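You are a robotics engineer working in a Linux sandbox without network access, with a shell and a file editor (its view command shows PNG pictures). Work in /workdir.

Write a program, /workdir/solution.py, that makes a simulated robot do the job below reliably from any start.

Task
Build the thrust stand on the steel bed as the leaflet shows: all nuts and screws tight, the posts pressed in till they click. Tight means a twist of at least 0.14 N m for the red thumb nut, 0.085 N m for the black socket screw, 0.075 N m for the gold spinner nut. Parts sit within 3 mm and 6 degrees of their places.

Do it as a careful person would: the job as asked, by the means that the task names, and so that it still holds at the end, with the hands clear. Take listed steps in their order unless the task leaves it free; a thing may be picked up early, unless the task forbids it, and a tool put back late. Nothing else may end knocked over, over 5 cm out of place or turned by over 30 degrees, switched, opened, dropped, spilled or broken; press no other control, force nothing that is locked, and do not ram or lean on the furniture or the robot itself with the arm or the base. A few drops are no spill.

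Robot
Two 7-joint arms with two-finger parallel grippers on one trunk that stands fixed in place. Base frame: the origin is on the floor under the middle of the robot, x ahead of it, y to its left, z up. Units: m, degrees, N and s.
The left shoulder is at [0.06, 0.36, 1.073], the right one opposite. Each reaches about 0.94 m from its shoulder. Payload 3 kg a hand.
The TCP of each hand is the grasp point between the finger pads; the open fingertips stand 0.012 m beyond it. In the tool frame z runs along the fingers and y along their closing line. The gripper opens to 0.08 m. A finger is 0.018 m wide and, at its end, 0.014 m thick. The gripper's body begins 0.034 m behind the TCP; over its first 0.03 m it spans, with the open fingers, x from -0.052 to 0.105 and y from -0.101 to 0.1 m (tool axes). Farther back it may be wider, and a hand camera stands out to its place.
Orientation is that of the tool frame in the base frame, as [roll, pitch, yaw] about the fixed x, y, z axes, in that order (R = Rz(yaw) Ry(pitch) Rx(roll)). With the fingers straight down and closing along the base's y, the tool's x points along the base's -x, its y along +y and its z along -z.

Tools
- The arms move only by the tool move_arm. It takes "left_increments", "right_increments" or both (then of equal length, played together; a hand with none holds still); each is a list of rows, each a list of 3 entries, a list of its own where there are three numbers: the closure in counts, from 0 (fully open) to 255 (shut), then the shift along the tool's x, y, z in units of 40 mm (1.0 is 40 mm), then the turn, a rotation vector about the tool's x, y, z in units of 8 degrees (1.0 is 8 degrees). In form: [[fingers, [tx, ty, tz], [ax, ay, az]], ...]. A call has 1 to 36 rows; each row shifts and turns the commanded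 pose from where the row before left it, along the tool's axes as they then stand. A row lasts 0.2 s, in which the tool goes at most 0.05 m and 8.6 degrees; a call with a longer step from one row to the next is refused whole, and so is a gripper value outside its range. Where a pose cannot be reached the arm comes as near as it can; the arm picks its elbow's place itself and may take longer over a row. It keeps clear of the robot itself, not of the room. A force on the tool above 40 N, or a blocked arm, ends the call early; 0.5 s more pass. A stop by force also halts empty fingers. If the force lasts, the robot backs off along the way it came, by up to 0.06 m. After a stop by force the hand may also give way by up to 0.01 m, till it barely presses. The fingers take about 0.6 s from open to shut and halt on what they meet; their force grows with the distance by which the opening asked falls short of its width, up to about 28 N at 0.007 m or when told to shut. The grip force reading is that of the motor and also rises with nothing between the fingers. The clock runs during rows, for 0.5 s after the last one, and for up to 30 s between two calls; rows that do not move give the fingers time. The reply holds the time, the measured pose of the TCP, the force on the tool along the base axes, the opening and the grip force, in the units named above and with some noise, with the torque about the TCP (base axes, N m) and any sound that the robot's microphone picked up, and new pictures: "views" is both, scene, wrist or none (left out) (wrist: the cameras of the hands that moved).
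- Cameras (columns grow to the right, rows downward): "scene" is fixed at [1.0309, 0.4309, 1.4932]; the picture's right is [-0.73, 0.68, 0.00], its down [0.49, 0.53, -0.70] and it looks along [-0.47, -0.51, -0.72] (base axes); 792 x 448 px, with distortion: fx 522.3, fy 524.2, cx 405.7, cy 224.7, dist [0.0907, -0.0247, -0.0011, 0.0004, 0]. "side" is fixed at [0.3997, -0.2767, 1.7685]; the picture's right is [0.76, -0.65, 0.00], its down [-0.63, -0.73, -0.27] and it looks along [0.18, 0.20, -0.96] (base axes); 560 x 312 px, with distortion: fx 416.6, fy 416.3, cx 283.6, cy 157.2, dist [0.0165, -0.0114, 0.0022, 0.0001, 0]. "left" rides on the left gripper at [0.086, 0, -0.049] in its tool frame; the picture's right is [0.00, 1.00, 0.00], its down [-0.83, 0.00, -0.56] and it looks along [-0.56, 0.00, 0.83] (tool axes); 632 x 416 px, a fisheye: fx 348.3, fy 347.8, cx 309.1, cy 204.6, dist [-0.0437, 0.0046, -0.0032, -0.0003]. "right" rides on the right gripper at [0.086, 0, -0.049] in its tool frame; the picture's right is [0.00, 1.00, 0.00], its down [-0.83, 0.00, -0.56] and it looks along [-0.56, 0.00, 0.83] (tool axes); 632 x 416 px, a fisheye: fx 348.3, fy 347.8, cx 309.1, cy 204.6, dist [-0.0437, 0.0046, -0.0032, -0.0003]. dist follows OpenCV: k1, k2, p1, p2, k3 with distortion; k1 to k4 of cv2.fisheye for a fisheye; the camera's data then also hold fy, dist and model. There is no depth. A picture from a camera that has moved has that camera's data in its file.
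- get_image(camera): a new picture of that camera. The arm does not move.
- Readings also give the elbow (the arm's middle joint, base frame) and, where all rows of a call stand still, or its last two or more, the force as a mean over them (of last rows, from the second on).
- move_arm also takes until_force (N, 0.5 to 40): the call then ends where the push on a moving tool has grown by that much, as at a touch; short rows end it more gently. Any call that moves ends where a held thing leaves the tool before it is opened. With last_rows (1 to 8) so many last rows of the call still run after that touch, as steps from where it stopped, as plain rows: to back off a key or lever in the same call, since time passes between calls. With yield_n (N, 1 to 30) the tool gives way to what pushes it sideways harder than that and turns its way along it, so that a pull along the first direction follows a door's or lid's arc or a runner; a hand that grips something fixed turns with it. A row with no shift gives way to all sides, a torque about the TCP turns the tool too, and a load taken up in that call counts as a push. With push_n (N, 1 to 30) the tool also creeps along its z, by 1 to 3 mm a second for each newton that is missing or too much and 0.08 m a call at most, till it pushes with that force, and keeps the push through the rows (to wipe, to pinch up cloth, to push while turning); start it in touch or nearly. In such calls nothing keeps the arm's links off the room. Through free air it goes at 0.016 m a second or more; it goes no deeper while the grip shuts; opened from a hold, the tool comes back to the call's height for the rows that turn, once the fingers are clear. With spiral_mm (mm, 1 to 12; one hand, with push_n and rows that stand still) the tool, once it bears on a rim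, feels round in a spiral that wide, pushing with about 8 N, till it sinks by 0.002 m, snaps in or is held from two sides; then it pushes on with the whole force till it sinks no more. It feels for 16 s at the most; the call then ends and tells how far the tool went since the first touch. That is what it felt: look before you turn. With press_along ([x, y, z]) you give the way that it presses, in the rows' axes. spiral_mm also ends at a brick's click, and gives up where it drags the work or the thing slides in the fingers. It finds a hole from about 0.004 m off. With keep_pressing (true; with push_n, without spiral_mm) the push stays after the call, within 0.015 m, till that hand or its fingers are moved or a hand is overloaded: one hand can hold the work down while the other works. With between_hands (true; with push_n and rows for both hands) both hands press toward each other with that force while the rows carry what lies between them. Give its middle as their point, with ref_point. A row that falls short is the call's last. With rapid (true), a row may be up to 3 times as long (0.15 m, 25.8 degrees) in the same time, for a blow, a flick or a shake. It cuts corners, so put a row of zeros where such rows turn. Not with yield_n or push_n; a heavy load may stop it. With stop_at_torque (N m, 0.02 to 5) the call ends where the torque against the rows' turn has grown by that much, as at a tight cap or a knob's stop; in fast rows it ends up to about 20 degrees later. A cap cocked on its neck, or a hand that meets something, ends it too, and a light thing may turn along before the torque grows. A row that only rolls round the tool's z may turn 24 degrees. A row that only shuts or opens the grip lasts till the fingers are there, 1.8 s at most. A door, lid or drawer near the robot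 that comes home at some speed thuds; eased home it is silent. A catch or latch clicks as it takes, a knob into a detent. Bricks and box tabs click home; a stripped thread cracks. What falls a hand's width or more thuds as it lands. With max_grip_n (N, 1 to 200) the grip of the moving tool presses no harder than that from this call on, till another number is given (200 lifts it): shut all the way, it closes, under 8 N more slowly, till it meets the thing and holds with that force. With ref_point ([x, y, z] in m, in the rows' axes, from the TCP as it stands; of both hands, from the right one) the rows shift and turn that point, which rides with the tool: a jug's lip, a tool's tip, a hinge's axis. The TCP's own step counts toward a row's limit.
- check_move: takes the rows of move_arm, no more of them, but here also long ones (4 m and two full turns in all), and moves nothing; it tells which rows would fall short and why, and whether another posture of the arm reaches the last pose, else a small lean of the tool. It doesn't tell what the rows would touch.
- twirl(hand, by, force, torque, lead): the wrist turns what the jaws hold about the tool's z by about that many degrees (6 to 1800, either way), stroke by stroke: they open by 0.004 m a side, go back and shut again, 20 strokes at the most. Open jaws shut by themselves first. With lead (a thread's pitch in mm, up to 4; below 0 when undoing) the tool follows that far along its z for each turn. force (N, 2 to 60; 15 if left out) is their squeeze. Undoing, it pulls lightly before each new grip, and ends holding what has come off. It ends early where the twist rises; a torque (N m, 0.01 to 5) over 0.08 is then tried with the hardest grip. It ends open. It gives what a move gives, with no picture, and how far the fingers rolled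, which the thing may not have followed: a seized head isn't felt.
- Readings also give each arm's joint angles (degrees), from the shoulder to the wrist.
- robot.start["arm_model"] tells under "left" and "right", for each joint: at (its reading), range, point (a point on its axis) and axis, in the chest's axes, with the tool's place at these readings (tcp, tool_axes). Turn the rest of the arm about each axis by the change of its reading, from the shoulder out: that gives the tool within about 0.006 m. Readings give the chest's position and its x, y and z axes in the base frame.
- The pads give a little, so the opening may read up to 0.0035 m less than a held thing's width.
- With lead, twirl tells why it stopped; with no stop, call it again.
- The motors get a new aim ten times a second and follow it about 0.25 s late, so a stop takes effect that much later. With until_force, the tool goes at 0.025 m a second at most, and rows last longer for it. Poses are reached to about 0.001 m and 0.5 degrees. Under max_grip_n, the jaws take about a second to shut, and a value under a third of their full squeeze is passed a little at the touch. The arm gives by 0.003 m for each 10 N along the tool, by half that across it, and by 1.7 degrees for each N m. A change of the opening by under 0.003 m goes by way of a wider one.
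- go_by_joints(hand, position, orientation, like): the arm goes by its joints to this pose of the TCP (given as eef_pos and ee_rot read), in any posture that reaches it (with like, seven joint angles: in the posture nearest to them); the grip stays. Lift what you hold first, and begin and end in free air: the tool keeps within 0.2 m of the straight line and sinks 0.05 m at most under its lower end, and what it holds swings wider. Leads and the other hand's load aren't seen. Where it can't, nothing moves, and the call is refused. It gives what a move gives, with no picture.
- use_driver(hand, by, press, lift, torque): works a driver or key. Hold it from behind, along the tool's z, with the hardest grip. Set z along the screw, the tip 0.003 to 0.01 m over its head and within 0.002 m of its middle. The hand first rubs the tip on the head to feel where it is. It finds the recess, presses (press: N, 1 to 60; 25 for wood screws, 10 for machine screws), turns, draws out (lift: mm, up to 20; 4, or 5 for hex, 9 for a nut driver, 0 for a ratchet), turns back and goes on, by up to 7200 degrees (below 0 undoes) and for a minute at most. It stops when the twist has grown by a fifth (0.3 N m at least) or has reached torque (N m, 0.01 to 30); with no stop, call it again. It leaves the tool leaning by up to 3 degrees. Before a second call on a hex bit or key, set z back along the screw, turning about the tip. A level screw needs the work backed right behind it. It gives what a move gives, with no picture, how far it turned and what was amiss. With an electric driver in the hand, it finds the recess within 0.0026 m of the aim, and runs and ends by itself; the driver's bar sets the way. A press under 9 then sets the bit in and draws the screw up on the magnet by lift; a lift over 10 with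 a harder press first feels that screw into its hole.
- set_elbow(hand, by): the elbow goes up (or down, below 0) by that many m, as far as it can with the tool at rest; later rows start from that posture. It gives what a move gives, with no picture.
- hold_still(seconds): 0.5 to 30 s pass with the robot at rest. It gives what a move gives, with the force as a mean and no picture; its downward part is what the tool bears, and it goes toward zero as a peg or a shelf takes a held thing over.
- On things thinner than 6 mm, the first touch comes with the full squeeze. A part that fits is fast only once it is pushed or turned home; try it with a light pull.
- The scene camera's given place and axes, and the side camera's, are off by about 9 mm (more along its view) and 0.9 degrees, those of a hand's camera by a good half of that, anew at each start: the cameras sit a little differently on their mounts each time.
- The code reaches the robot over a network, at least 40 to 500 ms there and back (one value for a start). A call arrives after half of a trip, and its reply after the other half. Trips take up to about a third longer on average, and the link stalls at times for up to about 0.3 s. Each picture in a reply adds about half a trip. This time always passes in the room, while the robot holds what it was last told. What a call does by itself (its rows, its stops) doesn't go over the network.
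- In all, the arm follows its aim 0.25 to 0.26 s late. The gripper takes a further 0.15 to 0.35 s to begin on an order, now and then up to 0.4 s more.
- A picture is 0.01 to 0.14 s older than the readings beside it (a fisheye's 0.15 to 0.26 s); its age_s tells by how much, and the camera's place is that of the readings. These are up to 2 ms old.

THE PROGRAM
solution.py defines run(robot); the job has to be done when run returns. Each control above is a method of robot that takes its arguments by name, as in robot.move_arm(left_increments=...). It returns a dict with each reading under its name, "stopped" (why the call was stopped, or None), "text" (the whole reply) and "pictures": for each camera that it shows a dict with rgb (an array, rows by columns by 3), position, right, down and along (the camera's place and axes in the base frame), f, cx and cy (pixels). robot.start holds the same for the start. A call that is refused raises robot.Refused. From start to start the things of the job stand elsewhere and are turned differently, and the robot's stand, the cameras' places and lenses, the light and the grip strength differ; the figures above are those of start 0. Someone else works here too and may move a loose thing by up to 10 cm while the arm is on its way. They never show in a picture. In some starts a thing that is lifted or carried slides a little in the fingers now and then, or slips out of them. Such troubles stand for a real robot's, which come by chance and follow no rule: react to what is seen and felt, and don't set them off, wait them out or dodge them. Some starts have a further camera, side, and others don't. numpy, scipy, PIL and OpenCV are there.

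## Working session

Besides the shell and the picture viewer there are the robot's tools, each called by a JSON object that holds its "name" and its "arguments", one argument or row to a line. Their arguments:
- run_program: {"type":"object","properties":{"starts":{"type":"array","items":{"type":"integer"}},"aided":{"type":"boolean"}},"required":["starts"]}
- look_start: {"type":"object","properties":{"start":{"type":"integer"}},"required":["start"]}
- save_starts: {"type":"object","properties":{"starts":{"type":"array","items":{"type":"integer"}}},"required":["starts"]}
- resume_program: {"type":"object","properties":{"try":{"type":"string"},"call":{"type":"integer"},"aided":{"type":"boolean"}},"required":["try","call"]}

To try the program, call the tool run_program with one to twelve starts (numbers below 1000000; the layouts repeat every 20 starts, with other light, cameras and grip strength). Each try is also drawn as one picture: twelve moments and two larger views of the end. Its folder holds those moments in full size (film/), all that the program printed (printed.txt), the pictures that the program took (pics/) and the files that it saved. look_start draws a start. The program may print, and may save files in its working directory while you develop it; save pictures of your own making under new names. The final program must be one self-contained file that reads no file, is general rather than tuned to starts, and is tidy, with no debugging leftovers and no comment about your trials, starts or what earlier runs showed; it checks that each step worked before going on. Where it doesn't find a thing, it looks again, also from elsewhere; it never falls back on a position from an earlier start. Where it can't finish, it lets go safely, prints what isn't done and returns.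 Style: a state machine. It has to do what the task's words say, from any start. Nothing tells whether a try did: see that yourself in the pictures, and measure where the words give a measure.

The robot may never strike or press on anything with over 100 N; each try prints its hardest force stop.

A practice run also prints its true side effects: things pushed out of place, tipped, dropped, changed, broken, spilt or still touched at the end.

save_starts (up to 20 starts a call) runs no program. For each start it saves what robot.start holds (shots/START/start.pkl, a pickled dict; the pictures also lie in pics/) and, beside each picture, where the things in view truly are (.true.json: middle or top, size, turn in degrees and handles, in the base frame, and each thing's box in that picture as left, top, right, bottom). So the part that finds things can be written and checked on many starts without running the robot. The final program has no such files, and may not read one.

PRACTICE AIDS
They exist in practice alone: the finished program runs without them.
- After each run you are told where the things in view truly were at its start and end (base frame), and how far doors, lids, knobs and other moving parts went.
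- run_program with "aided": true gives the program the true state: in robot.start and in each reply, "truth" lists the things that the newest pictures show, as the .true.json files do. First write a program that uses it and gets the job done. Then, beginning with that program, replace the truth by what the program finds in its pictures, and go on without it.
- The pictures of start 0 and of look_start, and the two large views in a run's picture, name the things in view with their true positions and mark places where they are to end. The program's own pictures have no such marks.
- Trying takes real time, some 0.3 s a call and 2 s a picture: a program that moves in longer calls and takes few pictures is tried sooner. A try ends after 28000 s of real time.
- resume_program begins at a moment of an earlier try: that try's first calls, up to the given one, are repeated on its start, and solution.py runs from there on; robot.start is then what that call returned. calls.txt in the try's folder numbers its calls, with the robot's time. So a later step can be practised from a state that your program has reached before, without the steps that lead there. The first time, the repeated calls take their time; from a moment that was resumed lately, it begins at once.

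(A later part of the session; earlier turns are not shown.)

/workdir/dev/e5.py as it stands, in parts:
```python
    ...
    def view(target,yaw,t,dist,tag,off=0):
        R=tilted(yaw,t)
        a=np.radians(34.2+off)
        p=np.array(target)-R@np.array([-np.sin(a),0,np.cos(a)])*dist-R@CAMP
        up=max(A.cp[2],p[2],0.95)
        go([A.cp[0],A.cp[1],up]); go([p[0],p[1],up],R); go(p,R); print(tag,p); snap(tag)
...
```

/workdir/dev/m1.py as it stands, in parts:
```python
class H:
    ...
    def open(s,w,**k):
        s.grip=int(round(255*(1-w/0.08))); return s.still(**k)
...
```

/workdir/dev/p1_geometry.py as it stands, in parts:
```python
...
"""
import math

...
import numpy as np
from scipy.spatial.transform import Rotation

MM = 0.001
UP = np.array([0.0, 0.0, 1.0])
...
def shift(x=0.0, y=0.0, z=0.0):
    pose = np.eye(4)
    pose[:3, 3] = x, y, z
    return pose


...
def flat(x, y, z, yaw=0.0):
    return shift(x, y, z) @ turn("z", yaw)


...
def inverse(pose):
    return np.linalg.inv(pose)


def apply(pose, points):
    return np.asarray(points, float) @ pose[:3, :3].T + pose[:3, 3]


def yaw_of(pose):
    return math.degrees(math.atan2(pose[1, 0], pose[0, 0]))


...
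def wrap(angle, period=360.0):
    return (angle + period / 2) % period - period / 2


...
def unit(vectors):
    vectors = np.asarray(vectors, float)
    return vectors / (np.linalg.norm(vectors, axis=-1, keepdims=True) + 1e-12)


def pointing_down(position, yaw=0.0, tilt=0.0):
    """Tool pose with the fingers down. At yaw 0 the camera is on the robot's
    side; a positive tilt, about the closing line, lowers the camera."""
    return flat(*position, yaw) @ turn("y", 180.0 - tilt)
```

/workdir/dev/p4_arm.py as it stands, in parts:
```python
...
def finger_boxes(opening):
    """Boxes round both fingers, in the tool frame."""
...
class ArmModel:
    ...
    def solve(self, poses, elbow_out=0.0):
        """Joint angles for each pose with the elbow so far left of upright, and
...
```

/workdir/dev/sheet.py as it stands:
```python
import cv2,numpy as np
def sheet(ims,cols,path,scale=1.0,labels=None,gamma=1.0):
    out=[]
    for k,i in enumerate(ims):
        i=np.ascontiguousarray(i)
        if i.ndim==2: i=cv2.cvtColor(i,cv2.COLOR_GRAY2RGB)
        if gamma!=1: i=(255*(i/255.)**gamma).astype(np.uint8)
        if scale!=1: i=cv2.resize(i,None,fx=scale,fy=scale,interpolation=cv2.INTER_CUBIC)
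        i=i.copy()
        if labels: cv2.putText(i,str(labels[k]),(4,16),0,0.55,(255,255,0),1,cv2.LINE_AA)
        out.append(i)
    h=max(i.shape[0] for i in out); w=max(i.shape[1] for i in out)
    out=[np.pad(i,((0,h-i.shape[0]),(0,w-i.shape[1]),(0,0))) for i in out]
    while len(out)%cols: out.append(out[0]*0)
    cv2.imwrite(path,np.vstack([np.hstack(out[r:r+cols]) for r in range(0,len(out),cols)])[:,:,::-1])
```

View /workdir/v/a.png

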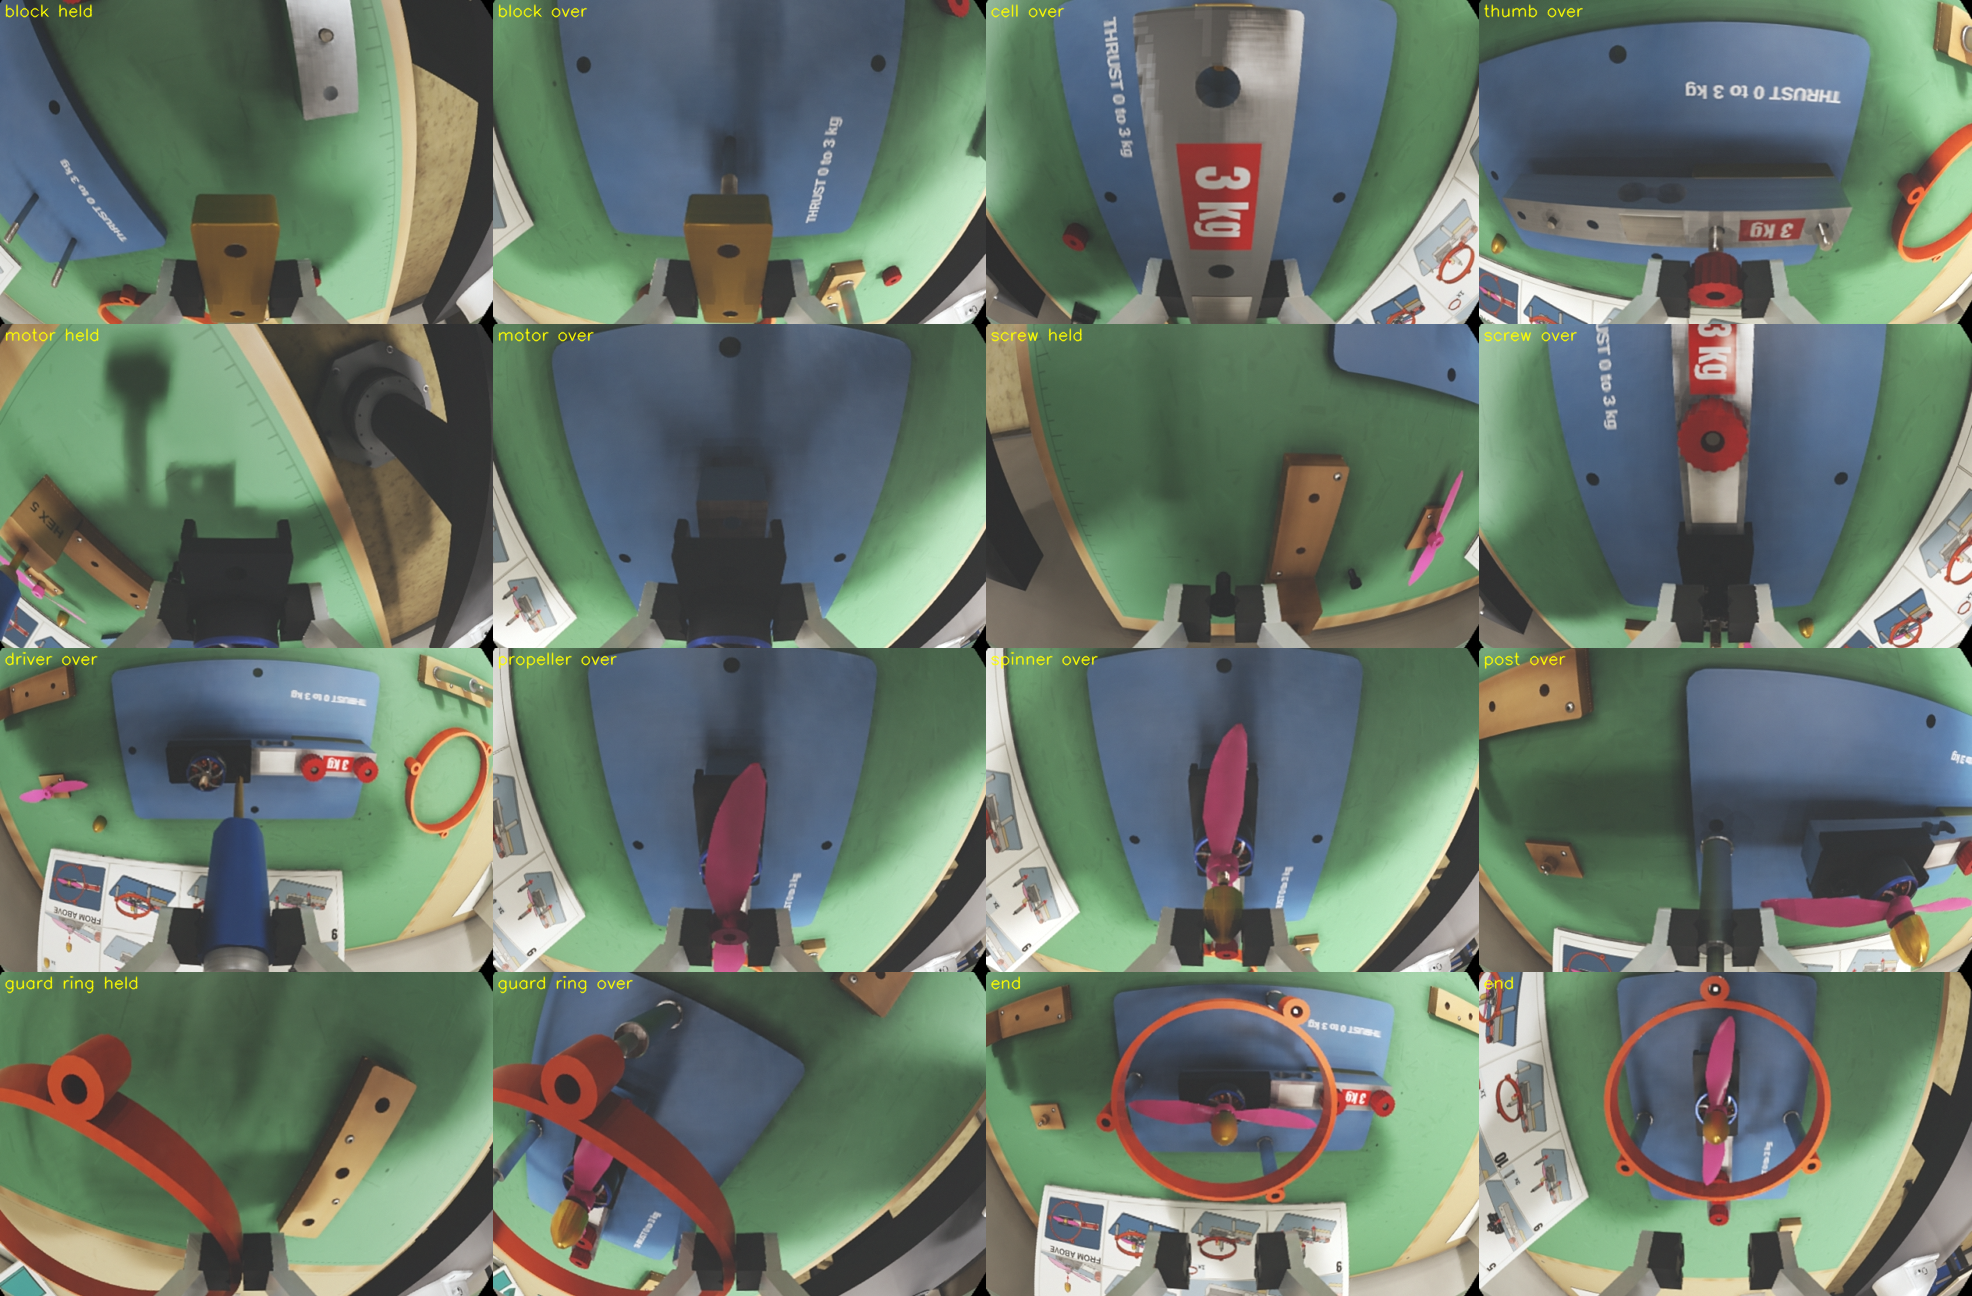

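```bash
cd /workdir
cd dev; cat > p2_shapes.py <<'EOF'


# --------------------------------------------------------------------------
# Shapes: unions of convex solids, drawn in millimetres
# --------------------------------------------------------------------------

def box(x, y, z):
    return np.array([[a, b, c] for a in x for b in y for c in z], float)


def circle(radius, x=0.0, y=0.0, z=0.0, sides=24):
    angles = np.linspace(0, 2 * math.pi, sides, endpoint=False)
    return np.stack([x + radius * np.cos(angles), y + radius * np.sin(angles), z + 0 * angles], 1)


def lathe(*profile, x=0.0, y=0.0, sides=24):
    """Solid of revolution through the given (radius, height) pairs."""
    return np.vstack([circle(radius, x, y, z, sides) for radius, z in profile])


def rod(radius, z, x=0.0, y=0.0, sides=24):
    return lathe((radius, z[0]), (radius, z[1]), x=x, y=y, sides=sides)


def slab(x, y, z, corner):
    """Box with rounded upright edges."""
    return np.vstack([rod(corner, z, a, b, 20) for a in (x[0] + corner, x[1] - corner)
                      for b in (y[0] + corner, y[1] - corner)])


def panel(x, y, z):
    return box(x, y, [z])[[0, 1, 3, 2]]


def cut_up(start, end, spacing):
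    count = max(1, round(np.linalg.norm(end - start) / spacing))
    return start + (np.arange(count)[:, None] + 0.5) / count * (end - start)


class Shape:
    """Convex solids, each with its paint, and marks (holes, labels) on top faces.

    It holds points along all edges, each with its direction and the normals of
    the two faces that meet there, and points spread over the painted faces."""

    def __init__(self, solids, marks=(), spacing=2.0):
        hulls = [ConvexHull(corners * MM) for _, corners in solids]
        self.corners = np.vstack([hull.points[hull.vertices] for hull in hulls])
        planes = [np.unique(hull.equations.round(6), axis=0) for hull in hulls]
        self.planes = np.vstack(planes)
        self.first_planes = np.cumsum([0] + [len(p) for p in planes[:-1]])
        self.centre = (self.corners.min(0) + self.corners.max(0)) / 2
        self.radius = np.linalg.norm(self.corners - self.centre, axis=1).max()
        self.height = self.corners[:, 2].max()
        self._trace_edges(hulls, marks, spacing * MM)
        self._spread_skin(hulls, [paint for paint, _ in solids], marks, 1.5 * spacing * MM)

    def depth(self, points):
        """How far each point lies outside the shape (below 0: inside)."""
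        beyond = points @ self.planes[:, :3].T + self.planes[:, 3]
        return np.maximum.reduceat(beyond, self.first_planes, axis=1).min(1)

    def shades(self, points, eye):
        """Which of the points the shape hides from an eye."""
        beyond = points @ self.planes[:, :3].T + self.planes[:, 3] + 0.1 * MM
        rate = (eye - points) @ self.planes[:, :3].T + 1e-12
        crossing = -beyond / rate
        enter = np.maximum.reduceat(np.where(rate < 0, crossing, 0), self.first_planes, axis=1)
        leave = np.minimum.reduceat(np.where(rate > 0, crossing, 1), self.first_planes, axis=1)
        return (np.maximum(enter, 0) < np.minimum(leave, 1)).any(1)

    def _trace_edges(self, hulls, marks, spacing):
        rows = []
        for hull in hulls:
            for face, (corners, others) in enumerate(zip(hull.simplices, hull.neighbors)):
                for skipped, other in enumerate(others):
                    normals = hull.equations[[face, other], :3]
                    if other > face and normals[0] @ normals[1] < 0.9999:
                        start, end = hull.points[np.delete(corners, skipped)]
                        rows += [(point, unit(end - start), *normals)
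                                 for point in cut_up(start, end, spacing)]
        rows = np.array(rows)
        points, first, second = rows[:, 0], rows[:, 2], rows[:, 3]
        cosine = (first * second).sum(1, keepdims=True)
        free = np.ones(len(rows), bool)
        for face, other in ((first, second), (second, first)):
            onward = unit(other - cosine * face)
            free &= (cosine[:, 0] > 0.7) | (self.depth(points + 0.5 * MM * (onward - face)) > 0)
        rows = list(rows[free & (self.depth(points) > -0.05 * MM)])
        solid_count = len(rows)
        for _, line in marks:
            for start, end in zip(line * MM, np.roll(line, -1, 0) * MM):
                rows += [(point, unit(end - start), UP, UP) for point in cut_up(start, end, spacing)]
        rows = np.array(rows)
        self.points, self.along, self.faces = rows[:, 0], rows[:, 1], rows[:, 2:]
        self.marked = np.arange(len(rows)) >= solid_count
        self.sharp = self.marked | ((rows[:, 2] * rows[:, 3]).sum(1) < 0.7)

    def _spread_skin(self, hulls, paints, marks, spacing):
        dice = np.random.default_rng(0)
        points, normals, names = [], [], []
        for hull, paint in zip(hulls, paints):
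            corners = hull.points[hull.simplices]
            areas = np.linalg.norm(np.cross(*(corners[:, 1:] - corners[:, :1]).swapaxes(0, 1)), axis=1)
            picks = dice.choice(len(areas), int(hull.area / spacing ** 2) + 1, p=areas / areas.sum())
            points.append((dice.dirichlet([1, 1, 1], len(picks))[..., None] * corners[picks]).sum(1))
            normals.append(hull.equations[picks, :3])
            names += [paint or ""] * len(picks)
        points, normals, names = np.vstack(points), np.vstack(normals), np.array(names, "U8")
        for paint, line in marks:
            inside = (np.abs(points / MM - line.mean(0)) < np.ptp(line, axis=0) / 2 + 0.01).all(1)
            names[inside] = paint or ""
        bare = self.depth(points + 0.2 * MM * normals) > 0
        self.skin, self.skin_normals, self.paints = points[bare], normals[bare], names[bare]


STUDS = (-82.0, -129.0)
SCREW_HOLES = (24.0, -24.0)
GUARD_RADIUS = 79.0
GUARD_SPOTS = circle(GUARD_RADIUS, sides=3)[:, :2]
RACK_HOLES = (-45.0, 0.0, 45.0)


def blade(side):
    stations = ((7, 3.5), (14, 6.3), (24, 8.5), (34, 8.7), (46, 7.2), (57, 4.2), (63.5, 0.8))
    return np.array([[side * x, side * edge * half, 4.5 + edge * half * 0.3 + z]
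                     for x, half in stations for edge in (-1, 1) for z in (-0.4, 0.4)])


def ring_wall(index, pieces=36):
    ends = [index, (index + 1) % pieces]
    return np.vstack([circle(r, z=z, sides=pieces)[ends] for r in (69.0, 73.6) for z in (0, 16)])


BED = Shape([("steel", slab((-151.5, 91.5), (-80, 80), (-10, 0), 8))]
            + [(None, rod(3, (0, 46), x, sides=12)) for x in STUDS] + [(None, rod(4.5, (0, 9), sides=12))],
            [("black", circle(4.1, x, y)) for x, y in GUARD_SPOTS], spacing=6)
SPACER = Shape([("brass", box((-35.5, 35.5), (-12, 12), (0, 12)))],
               [(None, circle(3.3, x, z=12, sides=16)) for x in (-23.5, 23.5)])
CELL = Shape([("silver", box((-141, 34), (-12, 12), (0, 22))), (None, rod(2.5, (22, 26.5), sides=12))],
             [("red", panel((-119, -92), (-8, 8), 22))]
             + [(None, circle(3.3, x, z=22, sides=16)) for x in STUDS]
             + [(None, circle(3.0, x, z=22, sides=16)) for x in SCREW_HOLES], spacing=3)
THUMB_NUT = Shape([("red", rod(9.8, (0, 14)))], [(None, circle(3.2, z=14, sides=16))])
MOTOR = Shape([("black", box((-33, 33), (-16, 16), (8, 14))),
               ("black", box((-33, 33), (-16, -12.5), (0, 8))), ("black", box((-33, 33), (12.5, 16), (0, 8))),
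               ("black", rod(14, (14, 30))), (None, rod(14, (30, 32))), (None, rod(2.5, (32, 48), sides=12))],
              [(None, circle(14, z=32))])
SCREW = Shape([("black", rod(3, (0, 12), sides=16)), ("black", rod(5, (12, 18), sides=16))], spacing=1.5)
DRIVER = Shape([(None, rod(2.8, (0, 56), sides=12)),
                ("blue", lathe((8, 56), (12.3, 64), (12.3, 136))), (None, lathe((11, 136), (11, 141), (9, 143)))],
               spacing=3)
PROPELLER = Shape([("pink", rod(6.75, (0, 9))), ("pink", blade(1)), ("pink", blade(-1))],
                  [(None, circle(2.6, z=9, sides=12))])
SPINNER = Shape([("brass", lathe((8, 0), (8, 9), (7, 14), (4.8, 19), (1.5, 22)))])
POST = Shape([(None, rod(4, (0, 6), sides=16)), (None, rod(8, (6, 8))), (None, rod(6.2, (8, 63.5))),
              (None, rod(3, (63.5, 76), sides=16))])
RING = Shape([("orange", ring_wall(index)) for index in range(36)]
             + [("orange", rod(8, (0, 16), x, y)) for x, y in GUARD_SPOTS],
             [(None, circle(3.3, x, y, 16, 16)) for x, y in GUARD_SPOTS], spacing=5)
RACK = Shape([("wood", box((-62.5, 62.5), (-15, 15), (0, 12)))], spacing=3)
EOF
cat > p3_vision.py <<'EOF'


# --------------------------------------------------------------------------
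# Pictures
# --------------------------------------------------------------------------

def ramp(value, low, high):
    return np.clip((value - low) / (high - low), 0, 1)


def likeness(paint, rgb):
    """How well colours (0 to 255) agree with a paint, from 0 to 1."""
    colours = np.asarray(rgb, np.float32).reshape(-1, 1, 3)
    hue, saturation, value = cv2.cvtColor(colours, cv2.COLOR_RGB2HSV).reshape(-1, 3).T

    def tinted(middle, width, least):
        near = ramp(np.abs(wrap(hue - middle)), width + 6, width)
        return near * ramp(saturation, least - 0.12, least) * ramp(value, 20, 35)

    agreement = {
        "black": lambda: ramp(value, 70, 45) * ramp(saturation * value, 26, 16),
        "silver": lambda: ramp(saturation, 0.3, 0.15) * ramp(value, 45, 70),
        "white": lambda: ramp(saturation, 0.25, 0.15) * ramp(value, 70, 100),
        "red": lambda: tinted(0, 7, 0.5),
        "orange": lambda: tinted(16, 12, 0.5),
        "wood": lambda: tinted(30, 10, 0.3),
        "brass": lambda: tinted(47, 12, 0.3),
        "green": lambda: tinted(125, 28, 0.22),
        "steel": lambda: tinted(215, 18, 0.3),
        "blue": lambda: tinted(222, 14, 0.6),
        "pink": lambda: tinted(332, 18, 0.35),
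    }[paint]()
    return agreement.reshape(np.shape(rgb)[:-1])


def contrast(step, mean):
    """A colour step relative to the colour about it, with brightness played
    down so that shadows count for little."""
    size = np.linalg.norm(mean, axis=-1, keepdims=True) + 1e-6
    shade = (step * mean).sum(-1, keepdims=True) * mean / size ** 2
    return (step - 0.6 * shade) / (size + 40)


def saturate(strength):
    return strength ** 2 / (strength ** 2 + 0.035 ** 2)


def edge_field(image):
    """Edges as complex numbers: size from 0 to 1, angle twice that of the normal."""
    mean = cv2.GaussianBlur(image, (0, 0), 2.0)
    across = contrast(cv2.Sobel(image, -1, 1, 0, scale=0.25), mean)
    down = contrast(cv2.Sobel(image, -1, 0, 1, scale=0.25), mean)
    field = ((across + 1j * down) ** 2).sum(-1)
    return (field / (np.abs(field) + 0.05 ** 2)).astype(np.complex64)


class View:
    """A picture of a hand's fisheye camera. The mount, shared by all views of
    that camera, tells how the camera really sits relative to its given pose."""

    def __init__(self, picture, mount, tool, opening):
        self.rgb = np.asarray(picture["rgb"])
        self.focus = np.array([picture["f"], picture["fy"]])
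        self.middle = np.array([picture["cx"], picture["cy"]])
        self.lens = np.append(np.array(picture["dist"], float)[::-1], 1.0)
        self.given = shift(*picture["position"])
        axes = np.array([picture["right"], picture["down"], picture["along"]]).T
        self.given[:3, :3] = Rotation.from_matrix(axes).as_matrix()
        self.mount, self.tool = mount, tool
        self.fingers = finger_shape(round(opening / MM))

    @property
    def pose(self):
        return self.given @ self.mount

    def project(self, points):
        pose = self.pose
        seen = (points - pose[:3, 3]) @ pose[:3, :3]
        off_axis = np.hypot(seen[..., 0], seen[..., 1]) + 1e-12
        angle = np.arctan2(off_axis, seen[..., 2])
        bent = angle * np.polyval(self.lens, np.minimum(angle, 1.3) ** 2)
        return seen[..., :2] * (bent / off_axis)[..., None] * self.focus + self.middle

    def holds(self, pixels, border=4):
        inside = (pixels > border) & (pixels < np.array(self.rgb.shape[1::-1]) - 1 - border)
        return inside.all(-1) & (np.linalg.norm((pixels - self.middle) / self.focus, axis=-1) < 1.0)

    def colours(self, pixels):
        return sample(self.rgb.astype(np.float32), pixels)

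    def sees(self, points, blockers):
        """Which points are in the picture, and hidden neither by the fingers
        nor by the blockers, which are (shape, pose) pairs."""
        seen = self.holds(self.project(points))
        eye = self.pose[:3, 3]
        for shape, pose in [(self.fingers, self.tool)] + list(blockers):
            back = inverse(pose)
            local, local_eye = apply(back, points), apply(back, eye)
            miss = np.cross(unit(local - local_eye), shape.centre - local_eye)
            near = np.flatnonzero(seen & (np.linalg.norm(miss, axis=1) < shape.radius))
            if len(near):
                seen[near] = ~shape.shades(local[near], local_eye)
        return seen


def sample(image, pixels):
    return cv2.remap(image, pixels.astype(np.float32), None, cv2.INTER_LINEAR,
                     borderMode=cv2.BORDER_REPLICATE)


@functools.lru_cache(maxsize=None)
def finger_shape(opening_mm):
    return Shape([(None, box(*limits.T / MM)) for limits in finger_boxes(opening_mm * MM)], spacing=20)


# --------------------------------------------------------------------------
# Fitting a shape to pictures
# --------------------------------------------------------------------------

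def twist_pose(twist):
    pose = shift(*twist[:3])
    pose[:3, :3] = Rotation.from_rotvec(twist[3:]).as_matrix()
    return pose


def pose_twist(pose):
    return np.append(pose[:3, 3], Rotation.from_matrix(pose[:3, :3]).as_rotvec())


def spread(x=0.0, y=0.0, z=0.0, roll=0.0, pitch=0.0, yaw=0.0):
    """Uncertainty of a pose, from millimetres and degrees."""
    return np.append(np.array([x, y, z]) * MM, np.radians([roll, pitch, yaw])) + 1e-7


class Outline:
    """The edge points of a shape that a view shows."""

    def __init__(self, shape, pose, view, blockers=(), marks_only=False):
        to_eye = unit(apply(inverse(pose), view.pose[:3, 3]) - shape.points)
        facing = (shape.faces * to_eye[:, None]).sum(-1)
        rim = facing[:, 0] * facing[:, 1] < 0
        crease = shape.sharp & (facing.min(1) > 0.15)
        chosen = np.flatnonzero(crease & shape.marked if marks_only else rim | crease)
        chosen = chosen[view.sees(apply(pose, shape.points[chosen]), [(shape, pose), *blockers])]
        self.view = view
        self.local, self.along = shape.points[chosen], shape.along[chosen]
        self.weights = np.where(rim | shape.marked, 1.0, 0.4)[chosen]
        self.place(pose)

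    def place(self, pose):
        self.points = apply(pose, self.local)
        self.pixels = self.view.project(self.points)
        nudged = self.view.project(self.points[:, None] + 1e-5 * np.eye(3))
        self.slopes = (nudged - self.pixels[:, None]) / 1e-5
        self.tangents = unit(((self.along @ pose[:3, :3].T)[..., None] * self.slopes).sum(1))
        self.normals = self.tangents[:, ::-1] * [1, -1]

    def motion(self, frame):
        """Pixel motion (points, 6, 2) for a small twist of the shape in a frame."""
        slopes = self.slopes.swapaxes(1, 2)
        turning = np.cross((self.points - frame[:3, 3])[:, None], slopes)
        return np.concatenate([slopes @ frame[:3, :3], turning @ frame[:3, :3]], -1).swapaxes(1, 2)

    def match(self, reach):
        """Offset, along each normal, of the best edge within about so many
        pixels, and how clear that edge is."""
        steps = np.arange(-2 * reach - 1.5, 2 * reach + 1.51, 0.5)
        line = self.pixels[:, None] + steps[:, None] * self.normals[:, None]
        image = self.view.rgb.astype(np.float32)
        colours = sum(sample(image, line + side * self.tangents[:, None]) for side in (-1, 0, 1)) / 3
        strength = np.linalg.norm(contrast(colours[:, 4:] - colours[:, :-4],
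                                           colours.mean(1, keepdims=True)), axis=-1)
        before, here, after = strength[:, :-2], strength[:, 1:-1], strength[:, 2:]
        peak = (here >= before) & (here > after)
        offsets = steps[3:-3] + 0.25 * (before - after) / np.minimum(before + after - 2 * here, -1e-9)
        merit = np.where(peak, np.sqrt(here) * saturate(here) * np.exp(-0.5 * (offsets / reach) ** 2), 0)
        best = np.arange(len(merit)), merit.argmax(1)
        return np.where(peak[best], offsets[best], 0), np.where(peak[best], saturate(here[best]), 0)


def outlines(shape, pose, views, blockers, marks_only=False):
    found = [Outline(shape, pose, view, blockers, marks_only) for view in views]
    return [outline for outline in found if len(outline.points) >= 8]


def search(shape, pose, views, frame, span, blockers=()):
    """The best pose on a grid of twists, within a span about the given one."""
    lines = outlines(shape, pose, views, blockers)
    if not lines:
        return pose
    motions = [line.motion(frame) for line in lines]
    pixels = span * np.linalg.norm(np.vstack(motions), axis=-1).mean(0)
    for stride in np.arange(1.5, 12, 0.25):
        halves = np.round(pixels / stride).astype(int)
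        if np.prod(2 * halves + 1) < 6000:
            break
    axes = [np.linspace(-1, 1, 2 * half + 1) * width * (half > 0) for half, width in zip(halves, span)]
    twists = np.stack(np.meshgrid(*axes, indexing="ij"), -1).reshape(-1, 6)
    total, count = np.zeros(len(twists)), 0
    for line, motion in zip(lines, motions):
        field = edge_field(line.view.rgb.astype(np.float32))
        field = cv2.GaussianBlur(np.dstack([field.real, field.imag]), (0, 0), stride / 2)
        few = slice(None, None, len(motion) // 120 + 1)
        found = sample(field, line.pixels[few, None] + twists @ motion[few])
        angles = 2 * np.arctan2(line.normals[few, 1], line.normals[few, 0])
        wanted = np.stack([np.cos(angles), np.sin(angles)], -1)[:, None]
        total += line.weights[few] @ np.maximum((found * wanted).sum(-1), 0)
        count += line.weights[few].sum()
    best = twists[np.argmax(total / count * (1 - 0.08 * ((twists / span) ** 2).sum(1)))]
    return frame @ twist_pose(best) @ inverse(frame) @ pose


def refine(shape, pose, views, frame, doubt, blockers=(), reaches=(3, 2, 1.5, 1, 1),
           marks_only=False, mount_doubt=None):
    """Moves the pose, and with mount_doubt also the views' mount, till the
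    shape's edges lie on those in the pictures."""
    mount = views[0].mount
    stiffness = np.append(doubt, spread() if mount_doubt is None else mount_doubt) ** -2.0
    twist, start = np.zeros(6), inverse(frame) @ pose
    for index, reach in enumerate(reaches):
        if index % 3 == 0:
            lines = outlines(shape, pose, views, blockers, marks_only)
        if not lines:
            break
        rows, offsets, weights = [], [], []
        for line in lines:
            line.place(pose)
            offset, clearness = line.match(reach)
            motion = np.hstack([line.motion(frame @ shift(*twist[:3])), -line.motion(line.view.pose)])
            rows.append((motion * line.normals[:, None]).sum(-1))
            offsets.append(offset)
            weights.append(clearness * line.weights)
        rows, offsets, weights = np.vstack(rows), np.hstack(offsets), np.hstack(weights)
        drift = np.append(twist, 0 * twist if mount_doubt is None else pose_twist(mount))
        step = np.zeros(12)
        for _ in range(4):
            trust = 0.5 * weights / (1 + ((offsets - rows @ step) / (0.5 * reach)) ** 2) ** 2
            step = np.linalg.solve(rows.T * trust @ rows + np.diag(stiffness),
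                                   rows.T @ (trust * offsets) - stiffness * drift)
        twist += step[:6]
        pose = frame @ twist_pose(twist) @ start
        if mount_doubt is not None:
            mount[:] = mount @ twist_pose(step[6:])
    return pose


def agreement(shape, pose, views, blockers=()):
    """The share of the shape's edges, and of its paint, that the views bear out."""
    hits, edges, painted = 0.0, 0.0, []
    for line in outlines(shape, pose, views, blockers):
        offsets, clearness = line.match(1.0)
        hits += line.weights @ (clearness * np.exp(-0.5 * (offsets / 0.9) ** 2))
        edges += line.weights.sum()
        to_eye = unit(apply(inverse(pose), line.view.pose[:3, 3]) - shape.skin)
        chosen = np.flatnonzero(((shape.skin_normals * to_eye).sum(1) > 0.3) & (shape.paints != ""))
        chosen = chosen[line.view.sees(apply(pose, shape.skin[chosen]), [(shape, pose), *blockers])]
        for paint in set(shape.paints[chosen]):
            points = apply(pose, shape.skin[chosen[shape.paints[chosen] == paint]])
            painted += list(likeness(paint, line.view.colours(line.view.project(points)[None])[0]))
    return hits / max(edges, 12), float(np.mean(painted)) if painted else 1.0
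EOF
sed -i 's/^import math$/import functools\nimport math/; s/^from scipy.spatial.transform import Rotation/from scipy.spatial import ConvexHull\nfrom scipy.spatial.transform import Rotation/' p1_geometry.py
cat > lib.py <<'EOF'
# dev: loads the parts of the program into this namespace + helpers
import glob,os,pickle,time
_d=os.path.dirname(os.path.abspath(__file__))
for _f in sorted(glob.glob(_d+'/p[0-9]*.py')): exec(compile(open(_f).read(),_f,'exec'))
from sheet import sheet
np.set_printoptions(precision=2,suppress=True,linewidth=200)
def load(run,cam='right'):
    L=[l for l in pickle.load(open(glob.glob('/workdir/runs/%s/log.pkl'%run)[0],'rb')) if l['cam']==cam and l['tag']]
    m=np.eye(4); V=[]
    for l in L:
        v=View(l['pic'],m,l['pose'],l['w']); v.tag=l['tag']; v.truth=l['truth'] or []; V.append(v)
    return V
def overlay(items,view,size=330,pad=14,gamma=0.75,blockers=(),dots=True):
    ls=[Outline(s,p,view,blockers) for s,p in items]
    px=np.vstack([l.pixels for l in ls])
    if not len(px): return np.zeros((size,size,3),np.uint8)
    c=(px.min(0)+px.max(0))/2; h=np.ptp(px,axis=0).max()/2+pad; k=size/2/h
    A=np.array([[k,0,size/2-k*c[0]],[0,k,size/2-k*c[1]]])
    im=cv2.warpAffine(view.rgb,A,(size,size),flags=cv2.INTER_CUBIC); im=(255*(im/255.)**gamma).astype(np.uint8)
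    if dots:
      for p in px@A[:,:2].T+A[:,2]: cv2.circle(im,tuple(np.round(p*16).astype(int).tolist()),12,(255,255,0),-1,cv2.LINE_AA,4)
    return im
def show_twist(T): t=pose_twist(T); return np.append(t[:3]*1e3,np.degrees(t[3:]))
ORIGIN={'block':(0,0,6),'cell':(-53.5,0,13.25),'thumb':(0,0,7),'motor':(0,0,24),'screw':(0,0,9),'driver':(0,0,71.5),'propeller':(0,0,4.5),'spinner':(0,0,11),'post':(0,0,38),'guard ring':(6.75,0,8),'bed':(-30,0,18)}
def true_poses(truth,name):
    return [flat(*t['centre'],t['yaw'])@shift(*(-np.array(ORIGIN[name])*MM)) for t in truth if name in t['name']]
EOF
cat > t1.py <<'EOF'
from lib import *
for s in (1,2,5):
    V=load('010_start%d'%s); t0=time.time()
    T=true_poses(V[0].truth,'bed')[0]; P=T
    P=search(BED,P,V[:1],P,spread(15,15,0,0,0,2))
    md=spread(5,5,5,.6,.6,.6)
    P=refine(BED,P,V[:6],P,spread(10,10,5,0,0,2),reaches=(8,6,4,3,2,1.5),mount_doubt=md)
    print(show_twist(inverse(T)@P),show_twist(V[0].mount))
    P=refine(BED,P,V,P,spread(10,10,5,0,0,2),reaches=(6,4,3,2,1.5,1),mount_doubt=md)
    print(show_twist(inverse(T)@P),show_twist(V[0].mount))
    P=refine(BED,P,V,P,spread(10,10,5,0,0,2),reaches=(2,1.5,1,1),mount_doubt=md,marks_only=True)
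    print(show_twist(inverse(T)@P),show_twist(V[0].mount),np.round(agreement(BED,P,V),2),round(time.time()-t0,1))
    pickle.dump((V[0].mount,P),open('cal%d.pk'%s,'wb'))
sheet([overlay([(BED,P)],v,size=620) for v in V[6:9]],3,'../v/a.png')
EOF
python3 t1.py
```

```text
[ 0.81  1.15 -1.03  0.    0.   -0.01] [-0.04  0.39 -0.75  0.09  0.08 -0.24]
[-0.05 -0.4  -0.49 -0.    0.   -0.03] [ 0.84 -0.81 -1.53  0.12  0.07 -0.24]
[ 0.05 -0.42 -0.62 -0.    0.   -0.06] [ 0.74 -0.85 -1.53  0.12  0.1  -0.21] [0.76 0.9 ] 0.3
[ 0.34 -2.11 -3.83 -0.    0.   -0.01] [-0.56 -1.04  0.8  -0.65  0.09 -0.14]
[ 0.35 -0.81 -0.8  -0.    0.   -0.02] [-0.82  1.42 -1.5  -0.65  0.1  -0.11]
[ 0.52 -0.72 -0.96 -0.    0.    0.02] [-1.13  1.18 -1.44 -0.72  0.16 -0.13] [0.69 0.97] 0.3
[ 0.51  1.8  -1.23 -0.    0.   -0.07] [ 0.66 -3.57  0.4   0.47 -0.41  0.21]
[ 0.02 -0.15 -0.29 -0.    0.   -0.06] [ 0.77 -5.74 -0.83  0.4  -0.38  0.19]
[ 0.13 -0.16 -0.26 -0.    0.   -0.06] [ 0.6  -5.7  -1.09  0.41 -0.32  0.2 ] [0.72 0.95] 0.3
```

View /workdir/v/a.png

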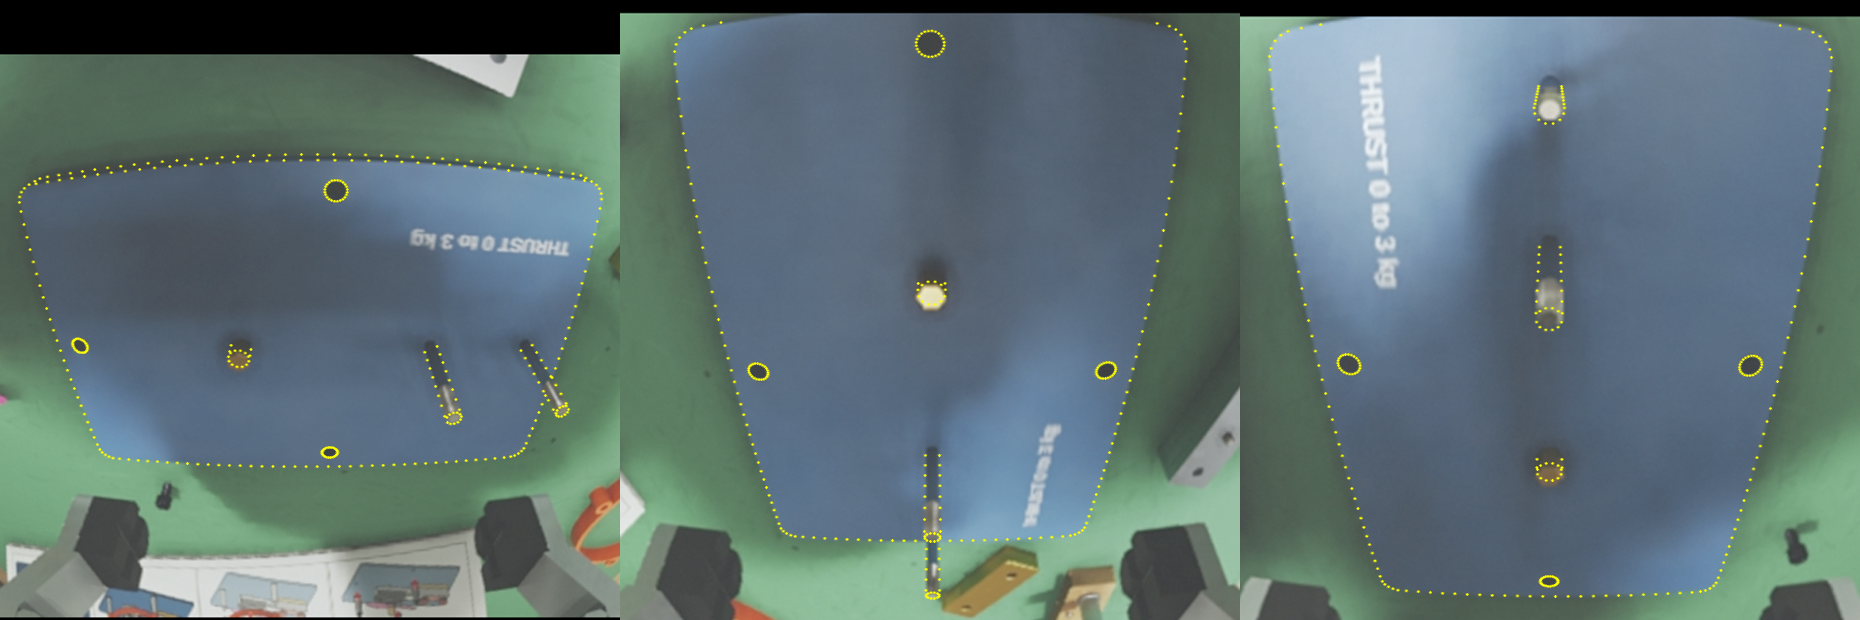

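```bash
cd /workdir/dev; cat > t2.py <<'EOF'
from lib import *
for s in (11,31,51,71,91,111):
    V=load('011_start%d'%s)
    P=flat(0.5379,-0.1749,0.7498,-90); md=spread(5,5,5,.6,.6,.6)
    U=[v for v in V[:14] if any('bed' in t['name'] for t in v.truth)]
    P=refine(BED,P,U,P,spread(1,1,0,0,0,.3),reaches=(14,12,10,8,6,4,3,2,1.5),mount_doubt=md)
    P=refine(BED,P,U,P,spread(1,1,0,0,0,.3),reaches=(2,1.5,1,1),mount_doubt=md,marks_only=True)
    print(s,len(U),P[:3,3]*1e3,round(yaw_of(P),2),show_twist(V[0].mount),np.round(agreement(BED,P,U),2))
    pickle.dump((V[0].mount,P),open('cal%d.pk'%s,'wb'))
EOF
python3 t2.py
cat >> lib.py <<'EOF'
def loadc(run,s):
    V=load('%s_start%d'%(run,s)); m,P=pickle.load(open(_d+'/cal%d.pk'%s,'rb')); V[0].mount[:]=m; return V,P
SH={'block':SPACER,'cell':CELL,'thumb':THUMB_NUT,'motor':MOTOR,'screw':SCREW,'driver':DRIVER,'propeller':PROPELLER,'spinner':SPINNER,'post':POST,'guard ring':RING}
EOF
cat > t3.py <<'EOF'
from lib import *
import sys
V,B=loadc('011',int(sys.argv[1])); ims=[]; lab=[]
for tag in sys.argv[2].split(','):
    name,what=tag.rsplit(' ',1); v=[v for v in V if v.tag==tag][0]
    Ts=true_poses(v.truth,name); T=min(Ts,key=lambda T:np.linalg.norm((T[:2,3]-v.tool[:2,3])))
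    if name=='post' and what=='hover': T=shift(0,0,0.746-T[2,3])@T
    if what=='hover' and name in('block','cell','thumb','motor','screw','spinner','guard ring'): T[2,3]=0.7399
    P=refine(SH[name],T,[v],T,spread(2,2,0,0,0,2),reaches=(3,2,1.5,1,1))
    print(tag,show_twist(inverse(T)@P),np.round(agreement(SH[name],P,[v]),2))
    ims.append(overlay([(SH[name],P)],v,size=400,gamma=0.6)); lab.append(tag)
sheet(ims,5,'../v/a.png',labels=lab)
EOF
python3 t3.py 111 "block hover,cell hover,thumb hover,motor hover,screw hover,driver hover,propeller hover,spinner hover,post hover,guard ring hover,block held,thumb held,motor held,screw held,driver held,propeller held,spinner over,post held,post over,guard ring held"
```

```text
11 14 [ 537.77 -175.3   749.8 ] -89.88 [ 2.89  2.77 -0.97 -0.19  0.4  -0.02] [0.55 0.64]
31 14 [ 537.82 -175.21  749.8 ] -89.93 [-0.06  1.58  5.09 -0.84  0.34  0.53] [0.55 0.76]
51 14 [ 537.65 -174.95  749.8 ] -90.01 [-2.21  2.69  9.66  0.52  0.29 -0.2 ] [0.55 0.75]
71 14 [ 538.03 -175.02  749.8 ] -89.96 [-3.67 -1.36 11.86 -0.45 -0.33 -0.22] [0.58 0.69]
91 14 [ 537.91 -175.21  749.8 ] -90.03 [ 1.59 -2.61  2.42  0.89  0.06 -0.03] [0.57 0.7 ]
111 14 [ 537.92 -175.33  749.8 ] -89.98 [-5.86 -4.15 -0.9  -0.11  0.36  0.14] [0.53 0.59]
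block hover [ 0.89  0.57 -0.   -0.   -0.   -0.21] [0.73 0.86]
cell hover [-0.83 -0.76 -0.    0.   -0.   -0.12] [0.79 0.96]
thumb hover [ 0.13 -0.4  -0.   -0.   -0.   -0.  ] [0.64 0.58]
motor hover [ 0.07  0.31 -0.    0.   -0.    0.12] [0.64 0.71]
screw hover [ 0.06  0.6  -0.   -0.    0.    0.01] [0.45 0.98]
driver hover [ 0.48 -0.55  0.    0.   -0.   -0.02] [0.4  0.07]
propeller hover [ 0.12 -0.08  0.   -0.    0.    0.34] [0.32 0.82]
spinner hover [-0.76  0.29 -0.   -0.   -0.   -0.01] [0.49 0.44]
post hover [0.07 0.11 0.   0.   0.   0.05] [0.57 1.  ]
guard ring hover [ 0.15 -0.67 -0.   -0.    0.    0.12] [0.68 0.66]
block held [ 0.51 -0.08 -0.    0.   -0.   -0.25] [0.74 0.69]
thumb held [ 0.25 -0.6  -0.   -0.   -0.    0.  ] [0.62 0.56]
motor held [ 0.61 -0.14 -0.   -0.    0.   -0.18] [0.44 0.97]
screw held [ 0.14  0.37 -0.   -0.   -0.    0.01] [0.41 0.91]
driver held [ 0.89 -1.71 -0.    0.   -0.   -0.04] [0.48 0.05]
propeller held [ 0.49  0.05 -0.   -0.   -0.    0.31] [0.25 0.7 ]
spinner over [-0.34  0.12 -0.   -0.   -0.    0.02] [0.41 0.43]
post held [-0.51 -0.06 -0.    0.    0.   -0.04] [0.5 1. ]
post over [ 0.19 -0.03 -0.   -0.   -0.    0.03] [0.4 1. ]
guard ring held [-0.03  0.25 -0.    0.    0.    0.03] [0.35 0.92]
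```

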